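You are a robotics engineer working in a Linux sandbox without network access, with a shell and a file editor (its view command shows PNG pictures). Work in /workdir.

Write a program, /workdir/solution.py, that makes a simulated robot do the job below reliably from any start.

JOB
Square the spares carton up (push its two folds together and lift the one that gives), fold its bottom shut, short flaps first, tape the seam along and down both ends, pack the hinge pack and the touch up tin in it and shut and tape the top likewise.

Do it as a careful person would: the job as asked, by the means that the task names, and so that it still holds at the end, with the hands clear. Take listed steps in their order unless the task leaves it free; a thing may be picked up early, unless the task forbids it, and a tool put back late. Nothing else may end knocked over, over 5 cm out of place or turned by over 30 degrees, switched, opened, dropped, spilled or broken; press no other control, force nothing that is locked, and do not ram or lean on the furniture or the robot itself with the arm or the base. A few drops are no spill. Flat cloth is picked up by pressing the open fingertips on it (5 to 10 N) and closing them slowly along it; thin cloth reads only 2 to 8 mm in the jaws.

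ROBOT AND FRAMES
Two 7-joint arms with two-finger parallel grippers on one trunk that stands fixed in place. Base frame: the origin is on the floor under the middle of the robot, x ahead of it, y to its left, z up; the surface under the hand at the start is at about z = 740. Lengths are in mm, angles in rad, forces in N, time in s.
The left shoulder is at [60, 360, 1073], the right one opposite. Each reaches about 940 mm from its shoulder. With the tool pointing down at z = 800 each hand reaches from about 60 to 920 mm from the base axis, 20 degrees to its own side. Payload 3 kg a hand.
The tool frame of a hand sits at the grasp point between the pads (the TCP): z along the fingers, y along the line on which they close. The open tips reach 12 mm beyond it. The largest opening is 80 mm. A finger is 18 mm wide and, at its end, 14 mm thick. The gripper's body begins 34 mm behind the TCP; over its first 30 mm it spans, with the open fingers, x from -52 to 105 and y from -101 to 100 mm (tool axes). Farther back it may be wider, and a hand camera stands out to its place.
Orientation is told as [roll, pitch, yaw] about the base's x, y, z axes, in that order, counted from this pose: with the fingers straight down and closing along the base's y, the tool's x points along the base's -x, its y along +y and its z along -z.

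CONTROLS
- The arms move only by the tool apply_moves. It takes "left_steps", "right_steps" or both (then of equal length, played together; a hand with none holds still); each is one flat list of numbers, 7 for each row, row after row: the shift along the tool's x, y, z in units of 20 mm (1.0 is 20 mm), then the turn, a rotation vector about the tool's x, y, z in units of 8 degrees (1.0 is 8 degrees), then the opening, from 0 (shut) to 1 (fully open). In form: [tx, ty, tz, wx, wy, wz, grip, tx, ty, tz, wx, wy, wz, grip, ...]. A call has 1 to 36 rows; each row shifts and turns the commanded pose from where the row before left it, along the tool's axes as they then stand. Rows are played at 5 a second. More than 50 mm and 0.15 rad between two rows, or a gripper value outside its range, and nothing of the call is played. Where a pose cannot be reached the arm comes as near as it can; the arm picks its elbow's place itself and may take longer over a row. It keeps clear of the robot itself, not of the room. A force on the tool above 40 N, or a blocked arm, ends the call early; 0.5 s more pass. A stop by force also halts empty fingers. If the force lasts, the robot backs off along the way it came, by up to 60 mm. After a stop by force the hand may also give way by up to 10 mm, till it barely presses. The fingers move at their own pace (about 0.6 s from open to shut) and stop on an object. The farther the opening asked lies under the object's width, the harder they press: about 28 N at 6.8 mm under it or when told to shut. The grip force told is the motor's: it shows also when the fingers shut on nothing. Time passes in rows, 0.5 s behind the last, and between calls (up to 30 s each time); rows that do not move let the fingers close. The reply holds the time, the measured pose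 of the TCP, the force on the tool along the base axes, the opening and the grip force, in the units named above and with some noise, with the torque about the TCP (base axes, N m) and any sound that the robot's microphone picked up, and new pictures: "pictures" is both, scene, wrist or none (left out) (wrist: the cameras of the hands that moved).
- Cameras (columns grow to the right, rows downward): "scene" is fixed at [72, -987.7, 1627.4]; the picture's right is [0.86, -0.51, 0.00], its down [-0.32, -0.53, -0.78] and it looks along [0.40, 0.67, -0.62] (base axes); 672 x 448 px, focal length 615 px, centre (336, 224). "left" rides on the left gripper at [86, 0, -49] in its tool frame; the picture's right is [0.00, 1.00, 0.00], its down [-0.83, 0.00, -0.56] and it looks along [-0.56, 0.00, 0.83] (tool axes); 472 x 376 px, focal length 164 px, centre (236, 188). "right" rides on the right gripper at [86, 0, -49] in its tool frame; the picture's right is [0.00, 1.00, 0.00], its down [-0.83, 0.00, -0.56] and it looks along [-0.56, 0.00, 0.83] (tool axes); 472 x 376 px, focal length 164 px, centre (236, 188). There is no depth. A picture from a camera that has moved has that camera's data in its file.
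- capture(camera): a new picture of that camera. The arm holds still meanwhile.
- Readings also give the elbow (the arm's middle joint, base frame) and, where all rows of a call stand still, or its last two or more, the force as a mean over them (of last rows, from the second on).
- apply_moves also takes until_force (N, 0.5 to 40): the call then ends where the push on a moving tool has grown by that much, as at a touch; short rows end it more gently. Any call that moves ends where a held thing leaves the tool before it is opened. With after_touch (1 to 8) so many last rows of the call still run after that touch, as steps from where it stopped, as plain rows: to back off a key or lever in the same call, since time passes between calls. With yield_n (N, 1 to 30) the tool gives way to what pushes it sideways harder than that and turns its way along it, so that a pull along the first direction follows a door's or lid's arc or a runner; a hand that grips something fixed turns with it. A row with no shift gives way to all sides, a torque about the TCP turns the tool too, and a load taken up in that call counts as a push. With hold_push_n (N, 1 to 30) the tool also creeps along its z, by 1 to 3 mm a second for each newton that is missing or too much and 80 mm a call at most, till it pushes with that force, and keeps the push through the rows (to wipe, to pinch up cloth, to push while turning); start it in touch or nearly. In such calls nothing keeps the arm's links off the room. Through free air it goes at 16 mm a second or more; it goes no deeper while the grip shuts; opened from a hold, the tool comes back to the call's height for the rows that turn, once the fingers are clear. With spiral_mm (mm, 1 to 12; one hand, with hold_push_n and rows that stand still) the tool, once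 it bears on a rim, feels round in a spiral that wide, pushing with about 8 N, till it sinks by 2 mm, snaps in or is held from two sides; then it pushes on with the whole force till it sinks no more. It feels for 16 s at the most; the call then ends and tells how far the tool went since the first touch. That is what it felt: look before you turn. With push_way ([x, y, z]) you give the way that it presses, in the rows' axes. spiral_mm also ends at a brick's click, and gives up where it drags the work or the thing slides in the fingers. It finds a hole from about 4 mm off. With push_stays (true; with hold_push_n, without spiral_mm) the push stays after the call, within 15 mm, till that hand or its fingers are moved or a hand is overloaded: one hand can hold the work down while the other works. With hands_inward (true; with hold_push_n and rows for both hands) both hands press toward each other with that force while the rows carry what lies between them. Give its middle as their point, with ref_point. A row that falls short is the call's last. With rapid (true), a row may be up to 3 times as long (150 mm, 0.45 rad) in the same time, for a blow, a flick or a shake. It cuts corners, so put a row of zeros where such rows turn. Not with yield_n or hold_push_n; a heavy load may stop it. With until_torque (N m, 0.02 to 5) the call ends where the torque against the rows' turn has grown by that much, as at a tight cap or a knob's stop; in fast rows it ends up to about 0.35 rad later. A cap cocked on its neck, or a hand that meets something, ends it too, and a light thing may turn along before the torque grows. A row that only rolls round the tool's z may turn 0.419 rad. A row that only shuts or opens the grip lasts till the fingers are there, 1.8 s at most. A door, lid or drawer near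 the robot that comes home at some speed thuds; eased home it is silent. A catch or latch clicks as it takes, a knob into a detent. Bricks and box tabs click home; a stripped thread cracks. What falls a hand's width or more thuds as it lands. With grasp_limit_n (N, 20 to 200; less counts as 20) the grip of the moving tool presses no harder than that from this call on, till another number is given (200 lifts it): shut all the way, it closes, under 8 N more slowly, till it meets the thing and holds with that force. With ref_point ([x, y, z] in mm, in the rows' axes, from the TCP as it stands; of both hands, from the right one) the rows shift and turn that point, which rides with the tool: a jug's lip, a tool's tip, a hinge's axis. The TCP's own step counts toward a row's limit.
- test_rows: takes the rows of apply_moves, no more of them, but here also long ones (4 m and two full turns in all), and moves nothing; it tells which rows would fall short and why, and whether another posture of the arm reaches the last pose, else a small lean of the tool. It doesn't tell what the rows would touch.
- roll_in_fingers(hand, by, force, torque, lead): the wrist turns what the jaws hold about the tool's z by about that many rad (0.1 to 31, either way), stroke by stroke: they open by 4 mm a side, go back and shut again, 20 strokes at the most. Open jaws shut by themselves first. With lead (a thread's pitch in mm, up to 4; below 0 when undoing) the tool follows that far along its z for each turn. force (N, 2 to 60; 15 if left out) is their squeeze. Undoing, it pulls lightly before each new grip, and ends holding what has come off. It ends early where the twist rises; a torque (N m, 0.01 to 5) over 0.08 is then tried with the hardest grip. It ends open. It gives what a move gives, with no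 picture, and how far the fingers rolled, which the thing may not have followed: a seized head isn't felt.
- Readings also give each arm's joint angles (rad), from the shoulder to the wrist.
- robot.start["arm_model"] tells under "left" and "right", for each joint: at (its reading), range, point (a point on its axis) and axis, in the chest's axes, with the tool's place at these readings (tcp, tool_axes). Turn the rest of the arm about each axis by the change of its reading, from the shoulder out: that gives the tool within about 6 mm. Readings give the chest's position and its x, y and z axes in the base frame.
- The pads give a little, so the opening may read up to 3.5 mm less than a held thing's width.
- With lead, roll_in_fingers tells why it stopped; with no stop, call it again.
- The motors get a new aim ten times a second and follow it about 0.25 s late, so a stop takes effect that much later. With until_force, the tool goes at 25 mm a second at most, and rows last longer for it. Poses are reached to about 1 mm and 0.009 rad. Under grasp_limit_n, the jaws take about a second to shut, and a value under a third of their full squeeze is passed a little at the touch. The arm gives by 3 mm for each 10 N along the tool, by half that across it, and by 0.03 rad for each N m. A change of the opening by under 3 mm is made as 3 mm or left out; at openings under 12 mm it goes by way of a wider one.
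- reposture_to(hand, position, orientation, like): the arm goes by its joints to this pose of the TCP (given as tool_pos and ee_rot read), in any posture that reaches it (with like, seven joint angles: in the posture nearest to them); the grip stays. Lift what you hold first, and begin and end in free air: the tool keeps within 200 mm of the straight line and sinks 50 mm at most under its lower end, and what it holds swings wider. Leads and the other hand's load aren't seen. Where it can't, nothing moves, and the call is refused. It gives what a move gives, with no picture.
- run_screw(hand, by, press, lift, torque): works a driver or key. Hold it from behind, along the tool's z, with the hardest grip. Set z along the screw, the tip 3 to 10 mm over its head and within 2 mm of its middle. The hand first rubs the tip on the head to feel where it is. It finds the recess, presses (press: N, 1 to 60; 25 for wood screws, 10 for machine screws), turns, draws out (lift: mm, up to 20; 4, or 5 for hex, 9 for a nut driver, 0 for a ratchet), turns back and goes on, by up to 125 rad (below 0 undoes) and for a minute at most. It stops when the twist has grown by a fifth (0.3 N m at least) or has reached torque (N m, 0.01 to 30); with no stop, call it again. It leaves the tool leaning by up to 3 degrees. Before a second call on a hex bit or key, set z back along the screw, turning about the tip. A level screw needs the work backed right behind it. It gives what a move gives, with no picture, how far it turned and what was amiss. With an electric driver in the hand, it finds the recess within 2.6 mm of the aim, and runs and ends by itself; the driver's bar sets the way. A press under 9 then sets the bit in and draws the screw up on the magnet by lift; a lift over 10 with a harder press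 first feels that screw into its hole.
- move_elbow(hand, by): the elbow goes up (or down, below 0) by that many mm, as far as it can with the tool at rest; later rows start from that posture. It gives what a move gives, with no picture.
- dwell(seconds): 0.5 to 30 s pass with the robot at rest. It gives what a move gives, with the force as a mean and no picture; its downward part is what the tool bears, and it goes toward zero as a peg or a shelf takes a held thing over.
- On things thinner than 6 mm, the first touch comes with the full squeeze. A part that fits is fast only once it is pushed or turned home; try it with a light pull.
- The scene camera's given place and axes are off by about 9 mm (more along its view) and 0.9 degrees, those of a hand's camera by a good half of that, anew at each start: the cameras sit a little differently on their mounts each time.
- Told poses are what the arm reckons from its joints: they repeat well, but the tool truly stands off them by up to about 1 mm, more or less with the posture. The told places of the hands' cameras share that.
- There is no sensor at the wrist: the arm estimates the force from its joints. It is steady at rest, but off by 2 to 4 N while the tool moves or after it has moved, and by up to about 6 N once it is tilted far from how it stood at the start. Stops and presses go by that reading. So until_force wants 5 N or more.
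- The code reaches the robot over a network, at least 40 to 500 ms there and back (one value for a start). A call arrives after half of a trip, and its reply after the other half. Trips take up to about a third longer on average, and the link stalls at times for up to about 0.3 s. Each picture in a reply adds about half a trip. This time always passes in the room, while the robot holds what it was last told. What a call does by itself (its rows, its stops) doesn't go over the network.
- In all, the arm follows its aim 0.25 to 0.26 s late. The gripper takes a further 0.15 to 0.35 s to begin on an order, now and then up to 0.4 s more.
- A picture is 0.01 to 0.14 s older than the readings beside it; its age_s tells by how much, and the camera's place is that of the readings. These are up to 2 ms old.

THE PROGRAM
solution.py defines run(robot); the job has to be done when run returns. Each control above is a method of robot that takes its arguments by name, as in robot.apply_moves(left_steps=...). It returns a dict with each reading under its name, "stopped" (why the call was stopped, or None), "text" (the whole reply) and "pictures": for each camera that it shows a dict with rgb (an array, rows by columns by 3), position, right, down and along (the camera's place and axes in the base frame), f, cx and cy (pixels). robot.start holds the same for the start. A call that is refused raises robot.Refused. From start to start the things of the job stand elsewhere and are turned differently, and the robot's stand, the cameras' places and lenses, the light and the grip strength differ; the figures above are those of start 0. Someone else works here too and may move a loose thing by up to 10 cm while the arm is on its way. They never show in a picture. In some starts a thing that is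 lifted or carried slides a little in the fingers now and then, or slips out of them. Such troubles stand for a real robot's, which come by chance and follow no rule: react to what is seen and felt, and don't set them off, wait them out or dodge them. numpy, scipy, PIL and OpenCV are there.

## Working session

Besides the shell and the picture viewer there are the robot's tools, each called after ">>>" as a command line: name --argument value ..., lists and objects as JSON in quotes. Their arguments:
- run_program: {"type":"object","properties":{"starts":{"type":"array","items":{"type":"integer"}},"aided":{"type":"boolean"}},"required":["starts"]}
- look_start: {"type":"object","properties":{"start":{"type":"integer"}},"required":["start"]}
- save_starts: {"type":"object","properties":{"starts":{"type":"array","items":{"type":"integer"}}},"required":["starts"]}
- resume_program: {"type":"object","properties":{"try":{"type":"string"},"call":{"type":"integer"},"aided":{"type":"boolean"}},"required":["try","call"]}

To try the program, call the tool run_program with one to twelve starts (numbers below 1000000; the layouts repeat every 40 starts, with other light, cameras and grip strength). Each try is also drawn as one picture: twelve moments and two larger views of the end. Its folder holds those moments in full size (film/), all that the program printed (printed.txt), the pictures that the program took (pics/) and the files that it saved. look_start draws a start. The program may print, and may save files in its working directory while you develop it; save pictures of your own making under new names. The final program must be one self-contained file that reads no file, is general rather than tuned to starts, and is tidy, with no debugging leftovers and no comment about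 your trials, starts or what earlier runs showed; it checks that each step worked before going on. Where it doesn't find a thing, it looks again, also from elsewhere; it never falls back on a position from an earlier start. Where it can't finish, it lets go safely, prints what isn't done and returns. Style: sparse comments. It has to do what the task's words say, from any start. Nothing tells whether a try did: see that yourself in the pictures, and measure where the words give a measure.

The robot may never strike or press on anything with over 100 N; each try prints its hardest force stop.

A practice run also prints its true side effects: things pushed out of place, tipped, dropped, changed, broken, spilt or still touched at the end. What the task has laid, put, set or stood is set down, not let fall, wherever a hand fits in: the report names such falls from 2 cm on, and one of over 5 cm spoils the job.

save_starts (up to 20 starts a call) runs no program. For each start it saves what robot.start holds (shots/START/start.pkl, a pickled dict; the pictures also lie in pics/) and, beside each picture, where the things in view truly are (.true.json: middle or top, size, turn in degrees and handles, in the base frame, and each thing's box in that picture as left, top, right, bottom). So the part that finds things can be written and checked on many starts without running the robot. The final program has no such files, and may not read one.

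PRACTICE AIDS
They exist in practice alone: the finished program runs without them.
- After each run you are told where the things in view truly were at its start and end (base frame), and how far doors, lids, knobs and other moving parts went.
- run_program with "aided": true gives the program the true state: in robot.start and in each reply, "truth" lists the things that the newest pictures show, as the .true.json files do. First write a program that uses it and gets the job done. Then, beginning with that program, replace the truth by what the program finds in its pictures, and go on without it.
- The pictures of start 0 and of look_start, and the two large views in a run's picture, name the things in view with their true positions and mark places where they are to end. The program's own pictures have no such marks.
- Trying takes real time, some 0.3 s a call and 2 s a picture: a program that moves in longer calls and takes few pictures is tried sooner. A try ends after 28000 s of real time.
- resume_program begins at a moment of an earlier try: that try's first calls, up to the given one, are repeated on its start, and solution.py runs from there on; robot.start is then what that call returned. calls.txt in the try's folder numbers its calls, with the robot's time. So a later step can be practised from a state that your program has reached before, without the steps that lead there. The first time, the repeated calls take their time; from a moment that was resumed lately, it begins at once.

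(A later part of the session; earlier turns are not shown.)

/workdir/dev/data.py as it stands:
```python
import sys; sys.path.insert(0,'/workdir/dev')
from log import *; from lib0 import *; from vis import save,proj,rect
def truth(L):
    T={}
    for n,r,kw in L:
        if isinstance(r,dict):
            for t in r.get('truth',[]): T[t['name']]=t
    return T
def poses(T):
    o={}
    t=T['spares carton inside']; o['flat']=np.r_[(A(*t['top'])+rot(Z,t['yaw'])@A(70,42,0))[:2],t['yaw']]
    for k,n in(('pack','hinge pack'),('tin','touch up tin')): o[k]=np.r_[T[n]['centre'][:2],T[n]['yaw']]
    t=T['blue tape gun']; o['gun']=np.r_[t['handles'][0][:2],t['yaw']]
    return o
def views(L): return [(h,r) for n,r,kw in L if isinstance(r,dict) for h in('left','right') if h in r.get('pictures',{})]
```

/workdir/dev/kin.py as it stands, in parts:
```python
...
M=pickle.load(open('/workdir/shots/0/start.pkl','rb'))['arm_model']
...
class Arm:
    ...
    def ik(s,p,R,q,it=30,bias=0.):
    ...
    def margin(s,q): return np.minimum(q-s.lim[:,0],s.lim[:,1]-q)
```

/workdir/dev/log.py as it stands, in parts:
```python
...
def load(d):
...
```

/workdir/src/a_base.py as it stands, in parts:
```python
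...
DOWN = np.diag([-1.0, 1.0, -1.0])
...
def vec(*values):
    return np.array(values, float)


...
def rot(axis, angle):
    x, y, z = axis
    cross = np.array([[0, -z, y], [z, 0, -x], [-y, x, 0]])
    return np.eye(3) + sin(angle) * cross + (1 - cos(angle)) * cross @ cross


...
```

```bash
cd /workdir && cat > dev/p.sh <<'E'
# usage: p.sh run_dir_prefix [from regex] [lines]
f=$(ls -d /workdir/runs/$1*|head -1)/out.txt
sed -n "/${2:-^#1 }/,\$p" $f | grep -vE '^(  File|    |Traceback)' | sed -E 's/ [a-z]{3}=-?[12]\b//g; s/ lw=(89|90|91|2)\b//; s/spares carton //' | cut -c1-230 | head -${3:-400}
E
sh dev/p.sh 041_start61 '^#7 '; sh dev/p.sh 041_start40 'take_gun'
```

```text
#7 hover:647 t22 L[560 56 921] F[-0 1 -1] 
   SEE touch up tin q0.89 [560.1  56.8   5.4] {} err [ 0.1 -0.2  1.4]
#8 pick:671 t23 L[561 56 831] F[2 1 2] 
#9 pick:672 t26 L[560 56 792] F[0 1 1] 
#10 pick:674 t28 L[560 57 792] F[1 0 1] w55.2 
#11 pick:676 t29 L[560 56 806] F[1 2 -3] w55.2 
#12 set_aside:685 t31 L[560 56 861] F[-1 4 -2] w55.2 
#13 set_aside:686 t35 L[536 375 807] F[-0 -1 -2] w55.2 
#14 set_aside:687 t37 L[536 374 792] F[1 1 -1] w55.2 stopped in row 4 (left hand): the force on the tool passed its limit at 40 N (the readings are from after the stop); the commanded pose is now the measured one
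set_aside: stopped in row 4 (left hand): the force on the tool passed its limit at 40 N (the readings are from after the stop); the commanded pose is now the measured one
<run_path>.Trouble: stopped in row 4 (left hand): the force on the tool passed its limit at 40 N (the readings are from after the stop); the commanded pose is now the measured one
#85 take_gun:862 t226 R[561 -336 1060] F[1 -0 -0] bbf=40 fbf=40 lbf=86 rbf=86 
#86 hover:647 t230 R[657 -549 898] F[2 -0 -1] bbf=40 fbf=40 lbf=86 rbf=86 
   SEE tape gun q0.56 [ 604.1 -540.4   -9.4] {} err [ 0.1 -1.4 -0.4]
#87 take_gun:864 t232 R[656 -550 818] F[-1 -0 -1] bbf=40 fbf=40 lbf=86 rbf=86 
#88 take_gun:865 t235 R[655 -550 768] F[0 -1 -0] bbf=40 fbf=40 lbf=86 rbf=86 
#89 take_gun:867 t236 R[655 -550 768] F[0 -1 -0] w22.1 bbf=40 fbf=40 lbf=86 rbf=86 
#90 take_gun:868 t238 R[655 -550 806] F[-0 -1 -4] w22.1 bbf=40 fbf=40 lbf=86 rbf=86 
#91 take_gun:870 t241 R[655 -550 1027] F[2 -1 -5] w22.1 bbf=40 fbf=40 lbf=86 rbf=86 
#92 tape:889 t244 L[522 -31 1003] F[0 0 0] bbf=40 fbf=40 lbf=86 rbf=86 
#93 tape:890 t247 L[521 -33 928] F[-0 1 16] bbf=84 fbf=82 lbf=89 rbf=89 
#94 tape:891 t248 L[521 -32 924] F[-1 1 17] bbf=90 fbf=90 lbf=90 rbf=90 
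#95 tape:892 t254 L[521 -32 924] F[-2 3 17] R[793 -28 1034] F[1 -1 -4] w22.1 bbf=90 fbf=90 lbf=90 rbf=90 
#96 tape:895 t256 L[521 -32 924] F[-2 2 16] R[772 -29 1034] F[5 -1 -3] w22.1 bbf=90 fbf=90 lbf=90 rbf=90 
#97 tape:895 t257 L[521 -32 924] F[-2 2 16] R[770 -29 1035] F[5 -2 -5] w22.2 bbf=90 fbf=90 lbf=90 rbf=90 
#98 tape:895 t257 L[521 -32 924] F[-2 2 17] R[768 -29 1035] F[5 -1 -4] w22.3 bbf=90 fbf=90 lbf=90 rbf=90 
#99 tape:899 t260 L[521 -32 924] F[-1 2 16] R[768 -28 1084] F[2 0 -4] w22.3 bbf=90 fbf=90 lbf=90 rbf=90 
#100 tape:900 t266 L[521 -32 923] F[-1 2 16] R[660 -28 1101] F[2 -0 1] w22.1 bbf=90 fbf=90 lbf=90 rbf=90 
#101 tape:901 t268 L[521 -31 983] F[-0 -1 0] bbf=90 fbf=53 lbf=90 rbf=90 
#102 tape:902 t272 L[572 24 965] F[-12 4 8] R[663 -32 1103] F[8 -2 5] w22.2 bbf=90 fbf=53 lbf=90 rbf=90 
#103 tape:903 t274 L[572 22 924] F[-11 -1 20] R[662 -30 1105] F[6 -1 6] w22.6 bbf=90 fbf=53 ftf=3 lbf=90 rbf=90 
#104 tape:904 t282 L[572 23 924] F[-10 -1 20] R[385 -31 1055] F[2 -1 -2] w22.9 bbf=90 fbf=51 lbf=90 rbf=90 
#105 tape:904 t283 L[572 23 924] F[-11 0 22] R[363 -31 1048] F[2 0 -1] w22.3 bbf=90 fbf=51 lbf=90 rbf=90 
#106 tape:905 t285 L[573 23 924] F[-9 -0 20] R[348 -31 1028] F[1 -0 -6] w22.1 bbf=90 fbf=51 lbf=90 rbf=90 
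#107 tape:908 t286 L[574 23 924] F[-7 -1 19] R[353 -30 1028] F[-0 -1 -5] w22.2 bbf=90 fbf=51 lbf=90 rbf=90 
#108 tape:908 t287 L[574 23 924] F[-7 -1 20] R[355 -31 1028] F[-1 -0 -4] w22.3 bbf=90 fbf=51 lbf=90 rbf=90 
#109 tape:908 t288 L[574 23 924] F[-7 -1 20] R[356 -30 1028] F[-1 -0 -4] w22.5 bbf=90 fbf=51 lbf=90 rbf=90 
#110 tape:908 t289 L[574 23 924] F[-7 -1 20] R[358 -31 1029] F[-2 -1 -5] w22.6 bbf=90 fbf=51 lbf=90 rbf=90 
#111 tape:908 t290 L[574 23 924] F[-7 -1 20] R[359 -31 1028] F[-2 0 -4] w22.9 bbf=90 fbf=51 lbf=90 rbf=90 
#112 tape:911 t293 L[574 23 924] F[-7 -1 20] R[360 -31 984] F[-1 -1 -4] w23.1 bbf=90 fbf=51 lbf=90 rbf=90 
#113 tape:913 t295 L[574 23 924] F[-7 -1 20] R[373 -31 1002] F[1 -0 -5] w23.1 bbf=90 fbf=51 lbf=90 rbf=90 
#114 tape:913 t296 L[574 23 924] F[-6 -2 20] R[383 -30 1009] F[-3 0 -3] w23.1 bbf=90 fbf=52 lbf=90 lw=92 rbf=90 
#115 tape:913 t297 L[576 23 924] F[-1 -2 18] R[393 -29 1016] F[-7 2 -3] w23.1 bbf=90 fbf=54 lbf=90 lw=93 rbf=90 
#116 tape:913 t299 L[576 23 924] F[-2 -1 20] R[407 -31 1022] F[2 0 -5] w23.6 bbf=90 fbf=52 lbf=90 lw=93 rbf=90 
tape 0 []
#117 tape:917 t302 L[576 24 924] F[-2 -0 19] R[354 -30 1127] F[1 -0 -4] w23.6 bbf=90 fbf=52 lbf=90 lw=93 rbf=90 
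#118 tape:918 t304 L[573 24 983] F[-4 -1 1] bbf=52 fbf=52 lbf=89 lw=92 rbf=89 
#119 tape:919 t309 R[653 -550 788] F[0 -1 -2] w22.1 bbf=52 fbf=52 lbf=89 lw=92 rbf=89 
#120 tape:920 t311 R[654 -550 770] F[-1 -0 3] w22.1 bbf=52 fbf=52 lbf=89 lw=92 rbf=89 
#121 tape:921 t312 R[654 -550 768] F[0 -1 0] bbf=52 fbf=52 lbf=89 lw=92 rbf=89 
#122 tape:922 t314 R[653 -550 919] F[1 -1 -2] bbf=52 fbf=52 lbf=89 lw=92 rbf=89 
#123 tape:923 t317 R[560 -336 1061] F[0 -0 -1] bbf=52 fbf=52 lbf=89 lw=92 rbf=89 
#124 see_carton:632 t319 L[594 95 1056] F[-3 -1 2] R[595 -156 1056] F[-0 1 -1] bbf=52 fbf=52 lbf=89 lw=92 rbf=89 
   SEE q0.63 [604.8 -33.9   0.5] {'bottom_short': 90, 'bottom_long': 48, 'long_skew': 6} err [ 3.8 -1.9 -0.5]
#125 lay_on_end:939 t321 L[562 100 966] F[-3 0 2] R[566 -170 967] F[0 0 -0] bbf=52 fbf=52 lbf=89 lw=92 rbf=89 
#126 lay_on_end:940 t323 L[562 58 885] F[-5 -0 7] R[565 -127 886] F[1 -0 -0] bbf=52 fbf=52 lbf=89 lw=92 rbf=89 
#127 lay_on_end:941 t325 L[563 51 886] F[-5 10 10] R[566 -121 886] F[1 -12 1] bbf=52 fbf=52 lbf=89 lw=92 rbf=89 
#128 lay_on_end:942 t330 L[629 50 894] F[-5 9 7] R[630 -122 895] F[2 -10 -0] bbf=51 fbf=51 lbf=88 rbf=88 
#129 lay_on_end:943 t332 L[628 56 885] F[-6 -2 7] R[629 -128 886] F[1 0 0] bbf=51 fbf=51 lbf=87 rbf=87 
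#130 lay_on_end:944 t334 L[628 107 904] F[-5 -0 9] R[630 -177 905] F[1 0 -1] bbf=51 fbf=51 lbf=87 rbf=87 
#131 lay_on_end:945 t337 L[627 145 1004] F[-2 -2 4] R[629 -215 1005] F[0 -1 -1] bbf=51 fbf=51 lbf=87 rbf=87 
#132 see_carton:632 t339 L[601 90 1074] F[-3 1 1] R[602 -161 1075] F[0 -0 -1] bbf=51 fbf=51 lbf=87 
   SEE q0.77 [603.1 -35.7  -0.7] {} err [-0.4 -1.2  0.3]
#133 tip_up:771 t341 L[433 -15 1025] F[-2 0 0] R[559 -336 1061] F[-0 -1 -1] bbf=51 fbf=51 lbf=87 
#134 tip_up:772 t344 L[448 -34 946] F[-0 -0 5] bbf=51 fbf=51 lbf=87 
#135 tip_up:773 t346 L[503 -36 945] F[1 1 5] bbf=51 fbf=51 lbf=87 
#136 tip_up:774 t348 L[503 -36 945] F[1 -0 5] w3.4 bbf=51 fbf=51 lbf=87 
#137 tip_up:777 t353 L[695 -36 936] F[-2 -1 1] w3.4 bbf=52 fbf=52 lbf=87 
#138 tip_up:778 t354 L[695 -36 935] F[-2 -0 2] bbf=52 fbf=52 lbf=87 
#139 tip_up:779 t356 L[695 -36 994] F[-1 -1 1] bbf=52 fbf=52 lbf=87 
#140 see_carton:632 t358 L[593 89 1076] F[-3 -2 0] R[594 -162 1077] F[1 -0 -1] bbf=52 fbf=52 lbf=87 rbf=87 
   SEE q0.81 [595.1 -35.    1.7] {'top_short': 2, 'top_long': 8, 'long_skew': 0} err [ 0.6 -1.   1.7]
#141 spread_long_flaps:959 t361 L[592 17 944] F[-5 -1 4] R[596 -90 945] F[1 -2 0] bbf=52 fbf=52 lbf=87 rbf=87 
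#142 spread_long_flaps:961 t365 L[590 78 917] F[-3 -1 5] R[597 -150 919] F[0 -1 -1] bbf=51 btf=-6 fbf=52 ftf=-6 lbf=87 rbf=87 
#143 spread_long_flaps:962 t367 L[590 57 988] F[-4 -1 1] R[597 -129 990] F[1 -1 0] bbf=51 btf=-6 fbf=51 ftf=-6 lbf=87 rbf=87 
#144 see_carton:632 t369 L[592 90 1075] F[-2 -1 2] R[594 -161 1076] F[0 0 0] bbf=51 btf=-6 fbf=51 ftf=-6 lbf=87 rbf=87 
   SEE q0.25 [595.1 -35.    1.7] {'top_short': 2, 'top_long': -33, 'long_skew': 0} err [-1.9 85.  -0.3]
#145 see_carton:632 t371 L[522 134 1104] F[-2 -1 1] R[524 -206 1106] F[0 -0 -2] bbf=51 btf=-6 fbf=51 ftf=-6 lbf=87 rbf=87 
   SEE q0.40 [595.1 -35.    1.7] {'top_short': 2, 'top_long': -33, 'long_skew': 0} err [-1.9 85.  -0.3]
#146 see_carton:632 t373 L[612 195 1134] F[-4 -1 2] R[615 -266 1136] F[-0 1 -1] bbf=51 btf=-6 ftf=-6 lbf=87 rbf=87 
   SEE q0.36 [595.1 -35.    1.7] {'top_short': 2, 'top_long': -33, 'long_skew': 0} err [-1.9 85.  -0.3]
<run_path>.Trouble: the carton was not found
```

```bash
cd /workdir && ls runs/041_start40/film; python3 - <<'E'
exec(open('/workdir/dev/t.py').read())
for d,rng in(('runs/041_start40',range(88,121)),('runs/036_start36',range(60,80))):
  L=load(d)
  for n in rng:
    r=L[n][1]; g=[t for t in r.get('truth',[]) if 'gun' in t['name']]
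    if g:
        g=g[0]; p=vec(*r['right_tool_pos']); R=Rotation.from_euler('xyz',r['right_ee_rot']).as_matrix()@DOWN
        print(n,(vec(*g['centre'])-p)@R,(vec(*g['handles'][0])-p)@R,g['tilt'],r['right_grasp_force'],r['right_gripper_width'],vec(*r['right_ft_torque'])@R)
E
```

```text
00_0s.png
01_19s.png
02_46s.png
03_69s.png
04_91s.png
05_117s.png
06_139s.png
07_186s.png
08_223s.png
09_266s.png
10_332s.png
11_374s.png
88 [-41.4   20.48  -1.54] [51.99  2.9  -1.39] 0 0.1 55.6 [-0.03 -0.01  0.05]
89 [-41.48  19.38  -1.58] [51.9  1.8 -1.4] 0 19.9 22.1 [-0.14  0.01  0.11]
90 [-40.63  18.59   7.04] [ 50.85   1.4  -11.65] 12 19.8 22.1 [0.03 0.08 0.16]
91 [-40.67  18.39  11.86] [ 49.07   1.5  -16.21] 18 19.8 22.1 [-0.02  0.59  0.12]
92 [-40.53  18.5   11.44] [ 48.92   1.58 -16.5 ] 17 20.2 22.1 [0.07 0.52 0.06]
93 [-39.82  18.48  11.54] [ 48.64   1.73 -16.41] 17 20.1 22.1 [-0.05  0.45  0.08]
94 [-39.82  18.48  11.64] [ 48.64   1.73 -16.31] 17 19.9 22.1 [-0.03  0.42  0.06]
95 [-40.91  16.71  12.38] [ 48.32  -0.95 -14.83] 107 19.9 22.1 [ 0.   -0.04  0.18]
96 [-40.3   16.66  12.8 ] [ 48.92  -1.05 -15.49] 107 19.9 22.1 [-0.06  0.03 -0.39]
97 [-40.4   17.38  12.93] [ 48.69  -1.09 -15.39] 107 19.9 22.2 [-0.02 -0.01 -0.37]
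98 [-40.54  17.26  12.09] [ 48.43  -2.13 -15.16] 107 20.3 22.3 [-0.03  0.04 -0.41]
99 [-40.62  17.76  12.1 ] [ 48.24  -1.85 -15.2 ] 107 19.8 22.3 [ 0.06  0.1  -0.15]
100 [-40.63  16.55  12.17] [ 48.33  -1.22 -15.47] 107 20.5 22.1 [0.07 0.33 0.39]
101 [-40.44  16.16  12.21] [ 48.6   -0.86 -15.05] 108 20.1 22.1 [0.09 0.39 0.38]
102 [-40.57  17.28  10.22] [ 49.55  -1.33 -12.49] 104 19.8 22.2 [-0.42 -0.05 -0.34]
103 [-39.92  17.67   6.39] [51.45 -2.65 -7.74] 99 20.5 22.6 [-0.28  0.09 -0.42]
104 [-39.47  18.5    1.4 ] [52.18 -4.1  -3.22] 92 20.0 22.9 [-0.06  0.29 -0.12]
105 [-40.34  18.11   1.85] [52.95 -2.28 -3.67] 92 20.0 22.3 [-0.18  0.18 -0.08]
106 [-40.18  16.67   1.56] [53.1  -0.6  -4.07] 92 19.9 22.1 [-0.13  0.11  0.34]
107 [-40.91  16.1    2.26] [52.07 -0.23 -4.29] 92 20.1 22.2 [0.02 0.15 0.63]
108 [-41.03  15.57   1.69] [52.53  0.07 -3.89] 92 19.7 22.3 [-0.04  0.04  0.71]
109 [-41.59  15.61   1.99] [52.58  1.11 -3.59] 92 20.2 22.5 [-0.04  0.09  0.65]
110 [-41.88  14.57   1.31] [52.05  1.27 -4.11] 92 19.7 22.6 [-0.06  0.11  0.75]
111 [-41.92  13.99   1.79] [51.76  2.09 -3.8 ] 92 19.5 22.9 [-0.03  0.08  0.76]
112 [-42.68  13.57   1.79] [51.61  2.67 -3.8 ] 92 20.2 23.1 [-0.06  0.13  0.66]
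113 [-42.58  14.08   1.62] [51.99  2.83 -3.85] 92 20.0 23.1 [-0.06  0.11  0.33]
114 [-42.66  13.4    1.91] [51.77  2.66 -3.73] 93 20.3 23.1 [-0.04 -0.07  0.42]
115 [-42.81  13.71   1.69] [51.39  3.11 -3.57] 93 20.7 23.1 [-0.03  0.13  0.52]
116 [-43.27  11.99   3.6 ] [51.53  4.08 -5.4 ] 94 20.0 23.6 [0.1  0.16 0.15]
117 [-43.64  12.76   2.95] [50.95  4.28 -5.57] 94 19.9 23.6 [-0.06 -0.01  0.29]
118 [-43.25  12.9    3.35] [50.57  3.56 -5.33] 94 19.7 23.6 [-0.02  0.01  0.29]
119 [-43.44  18.27   5.46] [50.01  1.34 -5.1 ] 6 20.1 22.1 [-0.01  0.24  0.2 ]
120 [-43.75  19.02   0.88] [49.59  1.11  0.5 ] 0 20.4 22.1 [ 0.11 -0.14  0.1 ]Traceback (most recent call last):
  File "<stdin>", line 5, in <module>
IndexError: list index out of range
```

View /workdir/runs/041_start40/film.png

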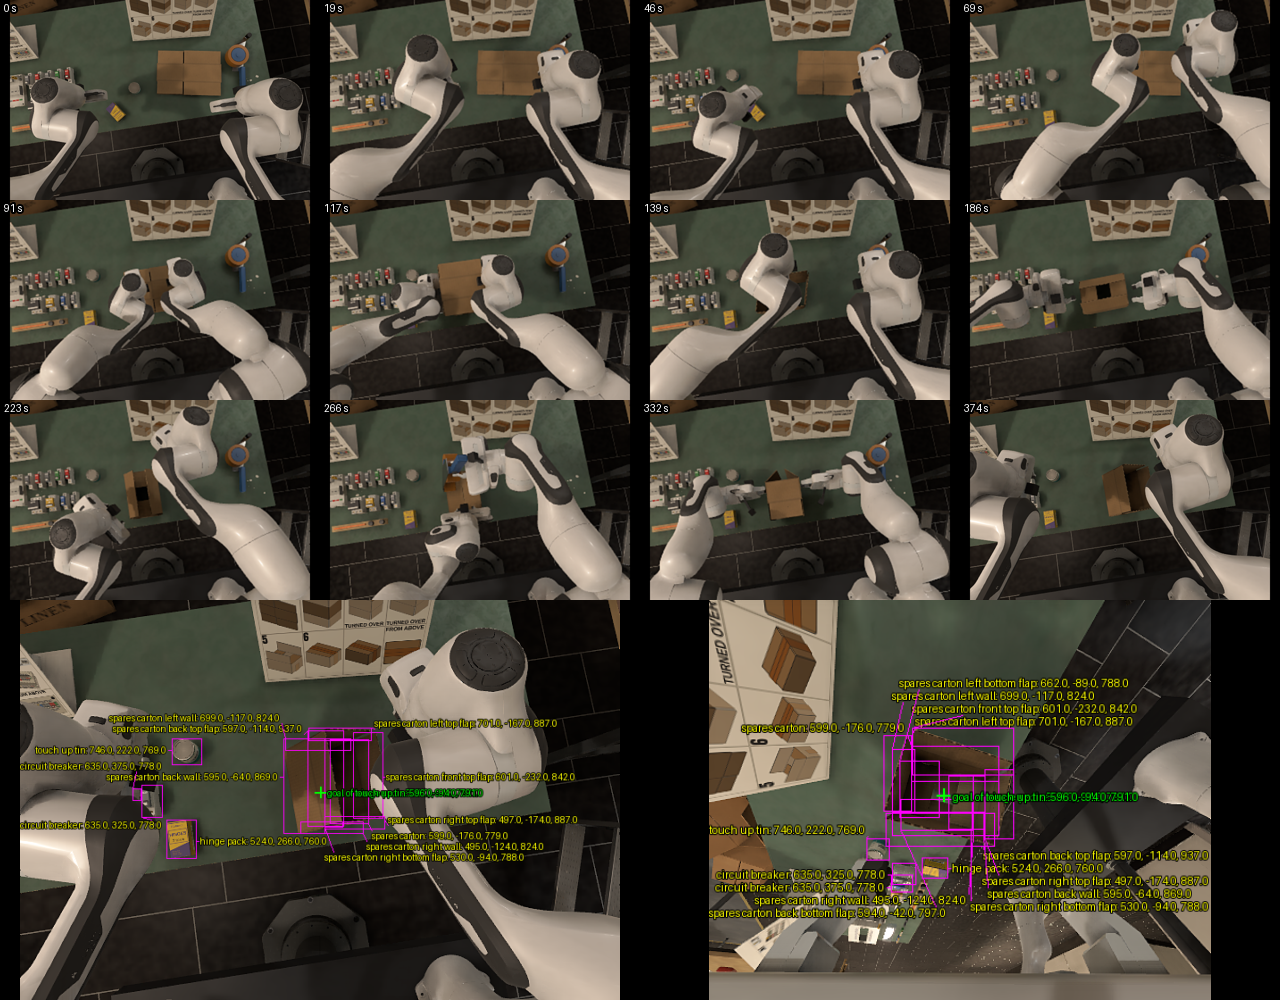

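```bash
cd /workdir && python3 - <<'E'
exec(open('/workdir/dev/t.py').read())
for d in('runs/041_start40','runs/029_start36','runs/040_start58','runs/041_start61','runs/040_start36'):
  L=load(d); print(d)
  for n,(name,r,kw) in enumerate(L):
    if 'grasp_limit_n' in kw: print(n,{k:v for k,v in kw.items()},[(L[m][1]['left_grasp_force'],L[m][1]['right_grasp_force']) for m in(n,n+1,n+2)])
L=load('runs/029_start36')
for n in range(len(L)):
    r=L[n][1]; g=[t for t in r.get('truth',[]) if 'gun' in t['name']]
    if g and r['right_grasp_force']>5 and n%3==0:
        g=g[0]; p=vec(*r['right_tool_pos']); R=Rotation.from_euler('xyz',r['right_ee_rot']).as_matrix()@DOWN
        print(n,(vec(*g['centre'])-p)@R,(vec(*g['handles'][0])-p)@R,g['tilt'],r['right_grasp_force'],r['right_gripper_width'],vec(*r['right_ft_torque'])@R)
E
```

```text
runs/041_start40
10 {'left_steps': [0.0, 0.0, 0.0, 0.0, 0.0, 0.0, 0.0], 'grasp_limit_n': 20, 'pictures': 'none'} [(20.4, 0.1), (19.7, 0.1), (19.9, 0.0)]
22 {'left_steps': [0.0, 0.0, 0.0, 0.0, 0.0, 0.0, 0.0], 'grasp_limit_n': 20, 'pictures': 'none'} [(19.8, 0.1), (19.7, 0.0), (19.7, 0.2)]
54 {'left_steps': [0.0, 0.0, 0.0, 0.0, 0.0, 0.0, 0.0], 'grasp_limit_n': 20, 'pictures': 'none'} [(20.3, 0.1), (19.9, 0.0), (0.1, 0.1)]
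89 {'right_steps': [0.0, 0.0, 0.0, 0.0, 0.0, 0.0, 0.0], 'grasp_limit_n': 200, 'pictures': 'none'} [(0.1, 19.9), (0.0, 19.8), (0.0, 19.8)]
136 {'left_steps': [0.0, 0.0, 0.0, 0.0, 0.0, 0.0, 0.0], 'grasp_limit_n': 20, 'pictures': 'none'} [(20.3, 0.1), (20.7, 0.0), (0.1, 0.0)]
runs/029_start36
27 {'left_steps': [0.0, 0.0, 0.0, 0.0, 0.0, 0.0, 0.0], 'grasp_limit_n': 20} [(20.4, 0.0), (20.6, 0.1), (20.4, 0.1)]
69 {'right_steps': [0.0, 0.0, 0.0, 0.0, 0.0, 0.0, 0.0], 'grasp_limit_n': 200} [(0.0, 40.8), (0.1, 41.6), (0.0, 40.8)]
132 {'left_steps': [0.0, 0.0, 0.0, 0.0, 0.0, 0.0, 0.0], 'grasp_limit_n': 20} [(20.3, 0.0), (20.7, 0.0), (0.1, 0.1)]
runs/040_start58
10 {'left_steps': [0.0, 0.0, 0.0, 0.0, 0.0, 0.0, 0.0], 'grasp_limit_n': 20, 'pictures': 'none'} [(17.8, 0.0), (17.9, 0.1), (18.2, 0.0)]
21 {'left_steps': [0.0, 0.0, 0.0, 0.0, 0.0, 0.0, 0.0], 'grasp_limit_n': 20, 'pictures': 'none'} [(18.9, 0.1), (18.6, 0.1), (18.6, 0.1)]
59 {'left_steps': [0.0, 0.0, 0.0, 0.0, 0.0, 0.0, 0.0], 'grasp_limit_n': 20, 'pictures': 'none'} [(18.9, 0.0), (19.3, 0.0), (0.1, 0.1)]
runs/041_start61
10 {'left_steps': [0.0, 0.0, 0.0, 0.0, 0.0, 0.0, 0.0], 'grasp_limit_n': 20, 'pictures': 'none'} [(18.1, 0.0), (18.4, 0.1), (17.7, 0.2)]
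runs/040_start36
10 {'left_steps': [0.0, 0.0, 0.0, 0.0, 0.0, 0.0, 0.0], 'grasp_limit_n': 20, 'pictures': 'none'} [(20.3, 0.1), (19.5, 0.1), (20.0, 0.0)]Traceback (most recent call last):
  File "<stdin>", line 9, in <module>
KeyError: 'right_grasp_force'
```

```bash
cd /workdir; python3 - <<'E'
exec(open('/workdir/dev/t.py').read())
L=load('runs/029_start36')
for n in range(66,122):
    r=L[n][1]
    if 'right_grasp_force' not in r or 'right_steps' not in L[n][2]: continue
    g=[t for t in r.get('truth',[]) if 'gun' in t['name']]
    if g:
        g=g[0]; p=vec(*r['right_tool_pos']); R=Rotation.from_euler('xyz',r['right_ee_rot']).as_matrix()@DOWN
        ro=p+R@vec(-185,-33.5,-2)
        print(n,ro.round(0),'phi',round(np.degrees(np.arctan2(R[2,0],-R[0,0]))),g['tilt'],r['right_gripper_width'],vec(*r['right_wrist_force']),vec(*r['right_ft_torque'])@R,re.findall('heard: (.*)',r['text']))
E
grep -n -i -E "heard|#" runs/025*/out.txt | sed -n '/REPLAY DONE/,$p' | head -0; sed -n '/REPLAY DONE/,$p' runs/025*/out.txt | sed -E 's/ [a-z]+=-?[0-9.]+//g; s/L\[[^]]*\] F\[[^]]*\]//' | grep -v "^     " | head -40
```

```text
67 [ 806. -386.  953.] phi 0 0 72.0 [-0.3 -0.6 -0.7] [-0.    0.08 -0.2 ] []
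68 [ 809. -372.  769.] phi 0 0 56.0 [-0.1 -0.9 -0.9] [-0.14  0.06 -0.17] []
69 [ 808. -372.  768.] phi 0 0 22.0 [ 0.3 -0.8 -0.8] [-0.04  0.12 -0.19] []
70 [ 809. -373.  828.] phi 0 0 22.0 [-0.2 -0.6 -4.2] [0.03 0.36 0.02] []
71 [ 808. -372. 1029.] phi 0 0 22.0 [ 0.9 -1.8 -5.3] [-0.22  0.41 -0.12] []
72 [730. -23. 860.] phi 100 90 22.0 [ 0.   0.4 -3.8] [-0.02  0.14  0.02] []
74 [714. -23. 859.] phi 99 90 22.0 [ 4.5 -0.2 -4.4] [-0.09  0.38 -0.61] ['rip']
75 [714. -24. 883.] phi 99 90 22.0 [ 4.6  0.1 -4. ] [-0.08  0.04 -0.48] ['rip']
76 [713. -24. 909.] phi 99 90 22.0 [ 3.3  0.3 -3.4] [-0.24  0.3  -0.36] ['rip']
77 [705. -23. 917.] phi 99 90 22.0 [ 1.5  1.  -3.8] [-0.17  0.46 -0.23] ['rip']
78 [668. -23. 920.] phi 95 90 22.0 [ 1.2 -0.6  3.5] [0.03 0.38 0.39] ['rip']
79 [627. -23. 920.] phi 90 90 22.0 [-0.1 -1.1  5.5] [-0.08  0.36  0.41] ['rip, rip']
84 [570. -23. 920.] phi 70 90 22.0 [ 1.4 -1.3  5.8] [ 0.02  0.23 -0.13] ['rip, rip']
85 [497. -24. 917.] phi 25 90 21.9 [-2.8 -0.3  1. ] [-0.17 -0.06 -0.14] ['rip, rip, rip']
86 [490. -24. 912.] phi 24 90 21.9 [-3.8 -1.1  3. ] [-0.28  0.08 -0.32] []
87 [489. -25. 882.] phi 26 89 22.3 [-0.2 -0.1 -3.6] [-0.18 -0.08  0.24] []
88 [490. -24. 860.] phi 25 90 22.2 [ 0.3  0.2 -3.8] [-0.13  0.15  0.27] []
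89 [480. -24. 860.] phi 25 90 22.2 [ 0.2  0.1 -3.8] [-0.23  0.08  0.27] []
90 [460. -24. 860.] phi 25 90 22.2 [ 0.6 -1.  -3.9] [-0.18  0.07  0.24] []
91 [430. -25. 859.] phi 25 90 22.2 [ 0.9 -0.9 -3.8] [-0.26  0.18  0.28] []
94 [473. -28. 898.] phi 25 90 22.2 [ 0.5 -0.6 -3.8] [-0.06 -0.07  0.38] []
95 [481. -28. 898.] phi 25 90 22.2 [ 0.4 -1.  -4.3] [-0.14  0.13  0.34] []
96 [483. -28. 898.] phi 25 90 22.2 [ 0.6 -0.5 -4.5] [-0.13  0.13  0.49] []
97 [484. -28. 897.] phi 25 90 22.2 [ 0.6 -0.6 -4.1] [-0.03  0.    0.34] []
98 [486. -28. 898.] phi 25 90 22.2 [ 0.6 -0.5 -3.9] [ 0.04 -0.01  0.34] []
99 [488. -28. 897.] phi 25 90 22.2 [ 0.5  0.2 -3.6] [0.07 0.12 0.32] []
100 [490. -28. 897.] phi 25 90 22.2 [ 0.2  0.1 -4.6] [-0.05  0.07  0.31] []
101 [492. -28. 898.] phi 25 90 22.2 [-0.2 -0.3 -4.8] [-0.06 -0.01  0.24] []
102 [494. -28. 898.] phi 25 90 22.2 [-0.5 -1.1 -4.5] [-0.07 -0.09  0.26] []
103 [496. -28. 897.] phi 35 89 22.2 [ 0.8 -0.2 -4.2] [-0.12  0.09  0.24] []
104 [497. -28. 897.] phi 35 89 22.2 [-0.1 -0.4 -4.1] [-0.14 -0.05  0.16] []
105 [497. -28. 897.] phi 35 89 22.2 [-2.  -0.5 -4. ] [-0.14 -0.02  0.42] []
106 [497. -28. 895.] phi 36 89 22.2 [-2.8 -0.3 -3.7] [-0.11 -0.03  0.62] []
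107 [497. -28. 894.] phi 36 89 22.2 [-4.8  0.  -3.5] [ 0.04 -0.12  0.88] ['rip']
108 [497. -27. 889.] phi 36 89 22.2 [-5.4 -1.6 -3.4] [-0.03  0.01  0.95] ['rip']
109 [497. -28. 880.] phi 36 89 22.2 [-6.8 -0.6 -2.8] [-0.02  0.05  1.03] []
110 [497. -27. 873.] phi 36 89 22.2 [-6.3 -0.7 -3.5] [-0.1  -0.05  0.88] []
111 [497. -28. 865.] phi 36 89 22.2 [-6.1  0.  -3.4] [-0.14  0.08  1.03] ['rip']
112 [497. -28. 857.] phi 36 89 22.2 [-5.5 -0.5 -2.9] [-0.02 -0.03  0.8 ] []
113 [497. -28. 850.] phi 36 89 22.2 [-5.5 -0.8 -2.2] [-0.07 -0.    0.83] []
114 [497. -29. 851.] phi 39 89 22.2 [-2.1 -1.3 -3.4] [-0.16 -0.27  0.32] []
115 [497. -28. 851.] phi 43 89 22.2 [-2.   0.6 -2.7] [ 0.13 -0.24  0.61] []
116 [496. -27. 851.] phi 47 90 22.2 [-3.7 -1.4 -2.4] [ 0.01 -0.22  0.63] ['snap']
117 [468. -27. 970.] phi 47 90 22.2 [-0.7 -0.7 -4.6] [-0.25 -0.1   0.31] []
119 [ 807. -371.  790.] phi 0 1 22.0 [ 0.9 -0.5 -4.4] [ 0.14  0.33 -0.25] []
120 [ 807. -372.  770.] phi 0 0 22.0 [ 1.1  0.3 -4.6] [ 0.2   0.4  -0.32] []
121 [ 808. -371.  770.] phi 0 0 56.0 [ 0.2  0.1 -1.3] [ 0.06  0.16 -0.21] []
REPLAY DONE
#121 -140 -74 5  R[286.8 -27.2 885.5] F[ 1.7  0.6 -3.2]
#123 -140 -60 35  R[334.8 -27.  983.2] F[ 1.1 -0.8 -4.4]
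#125 -160 -60 35  R[315.4 -26.9 983.3] F[-0.2 -0.4 -4.1]
#127 -180 -60 40  R[308.  -26.7 994.6] F[ 1.1  0.7 -3.1]
#129 -200 -60 45  R[ 300.4  -27.1 1004.9] F[-0.7  0.2 -3.3]
  [131] heard: snap
#131 -220 -60 50  R[ 294.7  -27.2 1013. ] F[ 1.1 -0.9 -3.2]
```

```bash
cd /workdir; cat > /tmp/ik.py <<'E'
exec(open('/workdir/dev/t.py').read())
from kin import Arm
arm=Arm('right'); L=load('runs/041_start40'); q0=vec(*L[95][1]['right_joint angles']); print(q0,arm.lim.T)
def path(top,gam,dl,pf,pn,g=60):
    def ro(x,z,phi):
        G=rot(Z,gam)@rot(Y,phi)@rot(X,90)
        return top+rot(Z,gam)@vec(x,0,z)-G@vec(235-g,-33.5,0),G@rot(Y,-dl)@DOWN
    W=[(130,40,100),(122,-48,pf),(109,-48,pf),(109,0,pf),(95,7,90),(0,7,80),(-101,7,65),(-116,-13,pn),(-109,-48,pn),(-110,-55,47)]
    for k,(a,b) in enumerate(zip(W,W[1:])):
        for s in np.linspace(0,1,9)[1:]: yield k,ro(*(vec(*a)*(1-s)+vec(*b)*s))
for dl in(0,-12,17):
 for gam in(0,-10,-20,-30):
  o=''
  for yc in(-35,21):
   for z in(908,840):
    q=q0; E=np.zeros(9); M=np.full(7,9.)
    for k,(p,R) in path(vec(595,yc,z),gam,dl,145,8):
        q,e=arm.ik(p,R,q); E[k]=max(E[k],e*300); M=np.minimum(M,arm.margin(q))
    o+=f' | far {E[:4].max():3.0f} top {E[4:6].max():3.0f} near {E[6:].max():3.0f} j{M.argmin()+1} {M.min():.2f}'
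  print(f'{dl:3} {gam:3}',o)
E
python3 /tmp/ik.py
```

```text
[ 0.19  0.89 -0.01  1.22  1.67  1.41  1.2 ] [[-2.86 -1.73 -2.86  0.1  -2.86 -0.58 -3.65]
 [ 2.86  1.73  2.86  3.04  2.86  3.12  2.08]]
  0   0  | far  32 top   0 near   0 j7 0.00 | far  34 top   0 near   0 j7 0.00 | far  33 top   0 near   0 j7 0.00 | far  43 top   0 near   0 j7 0.00
  0 -10  | far   0 top   0 near   0 j7 0.02 | far   5 top   0 near   0 j7 0.00 | far   4 top   0 near   0 j7 0.00 | far  31 top   0 near   0 j7 0.00
  0 -20  | far   0 top   0 near   0 j5 0.08 | far   0 top   0 near   0 j5 0.13 | far   0 top   0 near   0 j5 0.00 | far   0 top   0 near   0 j5 0.03
  0 -30  | far   0 top   0 near   3 j5 0.00 | far   0 top   0 near   0 j5 0.00 | far   0 top   0 near  15 j5 0.00 | far   0 top   0 near   0 j5 0.00
-12   0  | far   7 top   0 near   0 j7 0.00 | far  24 top   0 near   0 j7 0.00 | far  36 top   0 near   0 j7 0.00 | far 117 top 203 near 252 j2 0.00
-12 -10  | far   0 top   0 near   0 j7 0.24 | far   0 top   0 near   0 j7 0.25 | far   0 top   0 near   0 j7 0.22 | far   0 top   0 near   0 j7 0.19
-12 -20  | far   0 top   0 near   0 j4 0.31 | far   0 top   0 near   0 j4 0.36 | far   0 top   0 near   0 j5 0.32 | far   0 top   0 near   0 j5 0.35
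-12 -30  | far   0 top   0 near   0 j5 0.12 | far   0 top   0 near   0 j5 0.16 | far   0 top   0 near   0 j5 0.04 | far   0 top   0 near   0 j5 0.07
 17   0  | far  51 top   0 near   0 j7 0.00 | far  60 top   0 near   0 j7 0.00 | far  58 top   0 near   0 j7 0.00 | far  69 top   0 near   0 j7 0.00
 17 -10  | far  35 top   0 near   0 j5 0.00 | far  31 top   0 near   0 j5 0.00 | far  39 top   0 near   6 j5 0.00 | far  34 top   0 near   0 j5 0.00
 17 -20  | far   2 top   0 near  38 j2 0.00 | far   2 top   0 near  18 j5 0.00 | far   5 top   0 near  58 j2 0.00 | far   5 top   0 near  33 j2 0.00
 17 -30  | far   0 top   0 near  42 j2 0.00 | far   0 top   0 near  55 j2 0.00 | far   0 top   0 near  38 j2 0.00 | far   0 top   0 near  52 j2 0.00
```

```bash
cd /workdir; ls; wc -l src/*.py; cat dev/build.sh
```

```text
dev
pics
runs
shots
solution.py
src
start0
v
   57 src/a_base.py
   72 src/b_shapes.py
  277 src/c_eyes.py
  107 src/d_arms.py
   63 src/e_site.py
  498 src/f_job.py
 1074 total
# usage: build.sh [final | run# to replay from]
cd /workdir
cat src/*.py > solution.py
[ "$1" = final ] && exit
src=$( [ -n "$1" ] && ls -d /workdir/runs/$1* )
cat dev/trace.py >> solution.py; echo "_SRC='$src/log.pkl'" >> solution.py; cat dev/rec.py >> solution.py; echo $src
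python3 -c "import ast;ast.parse(open('solution.py').read())"
```

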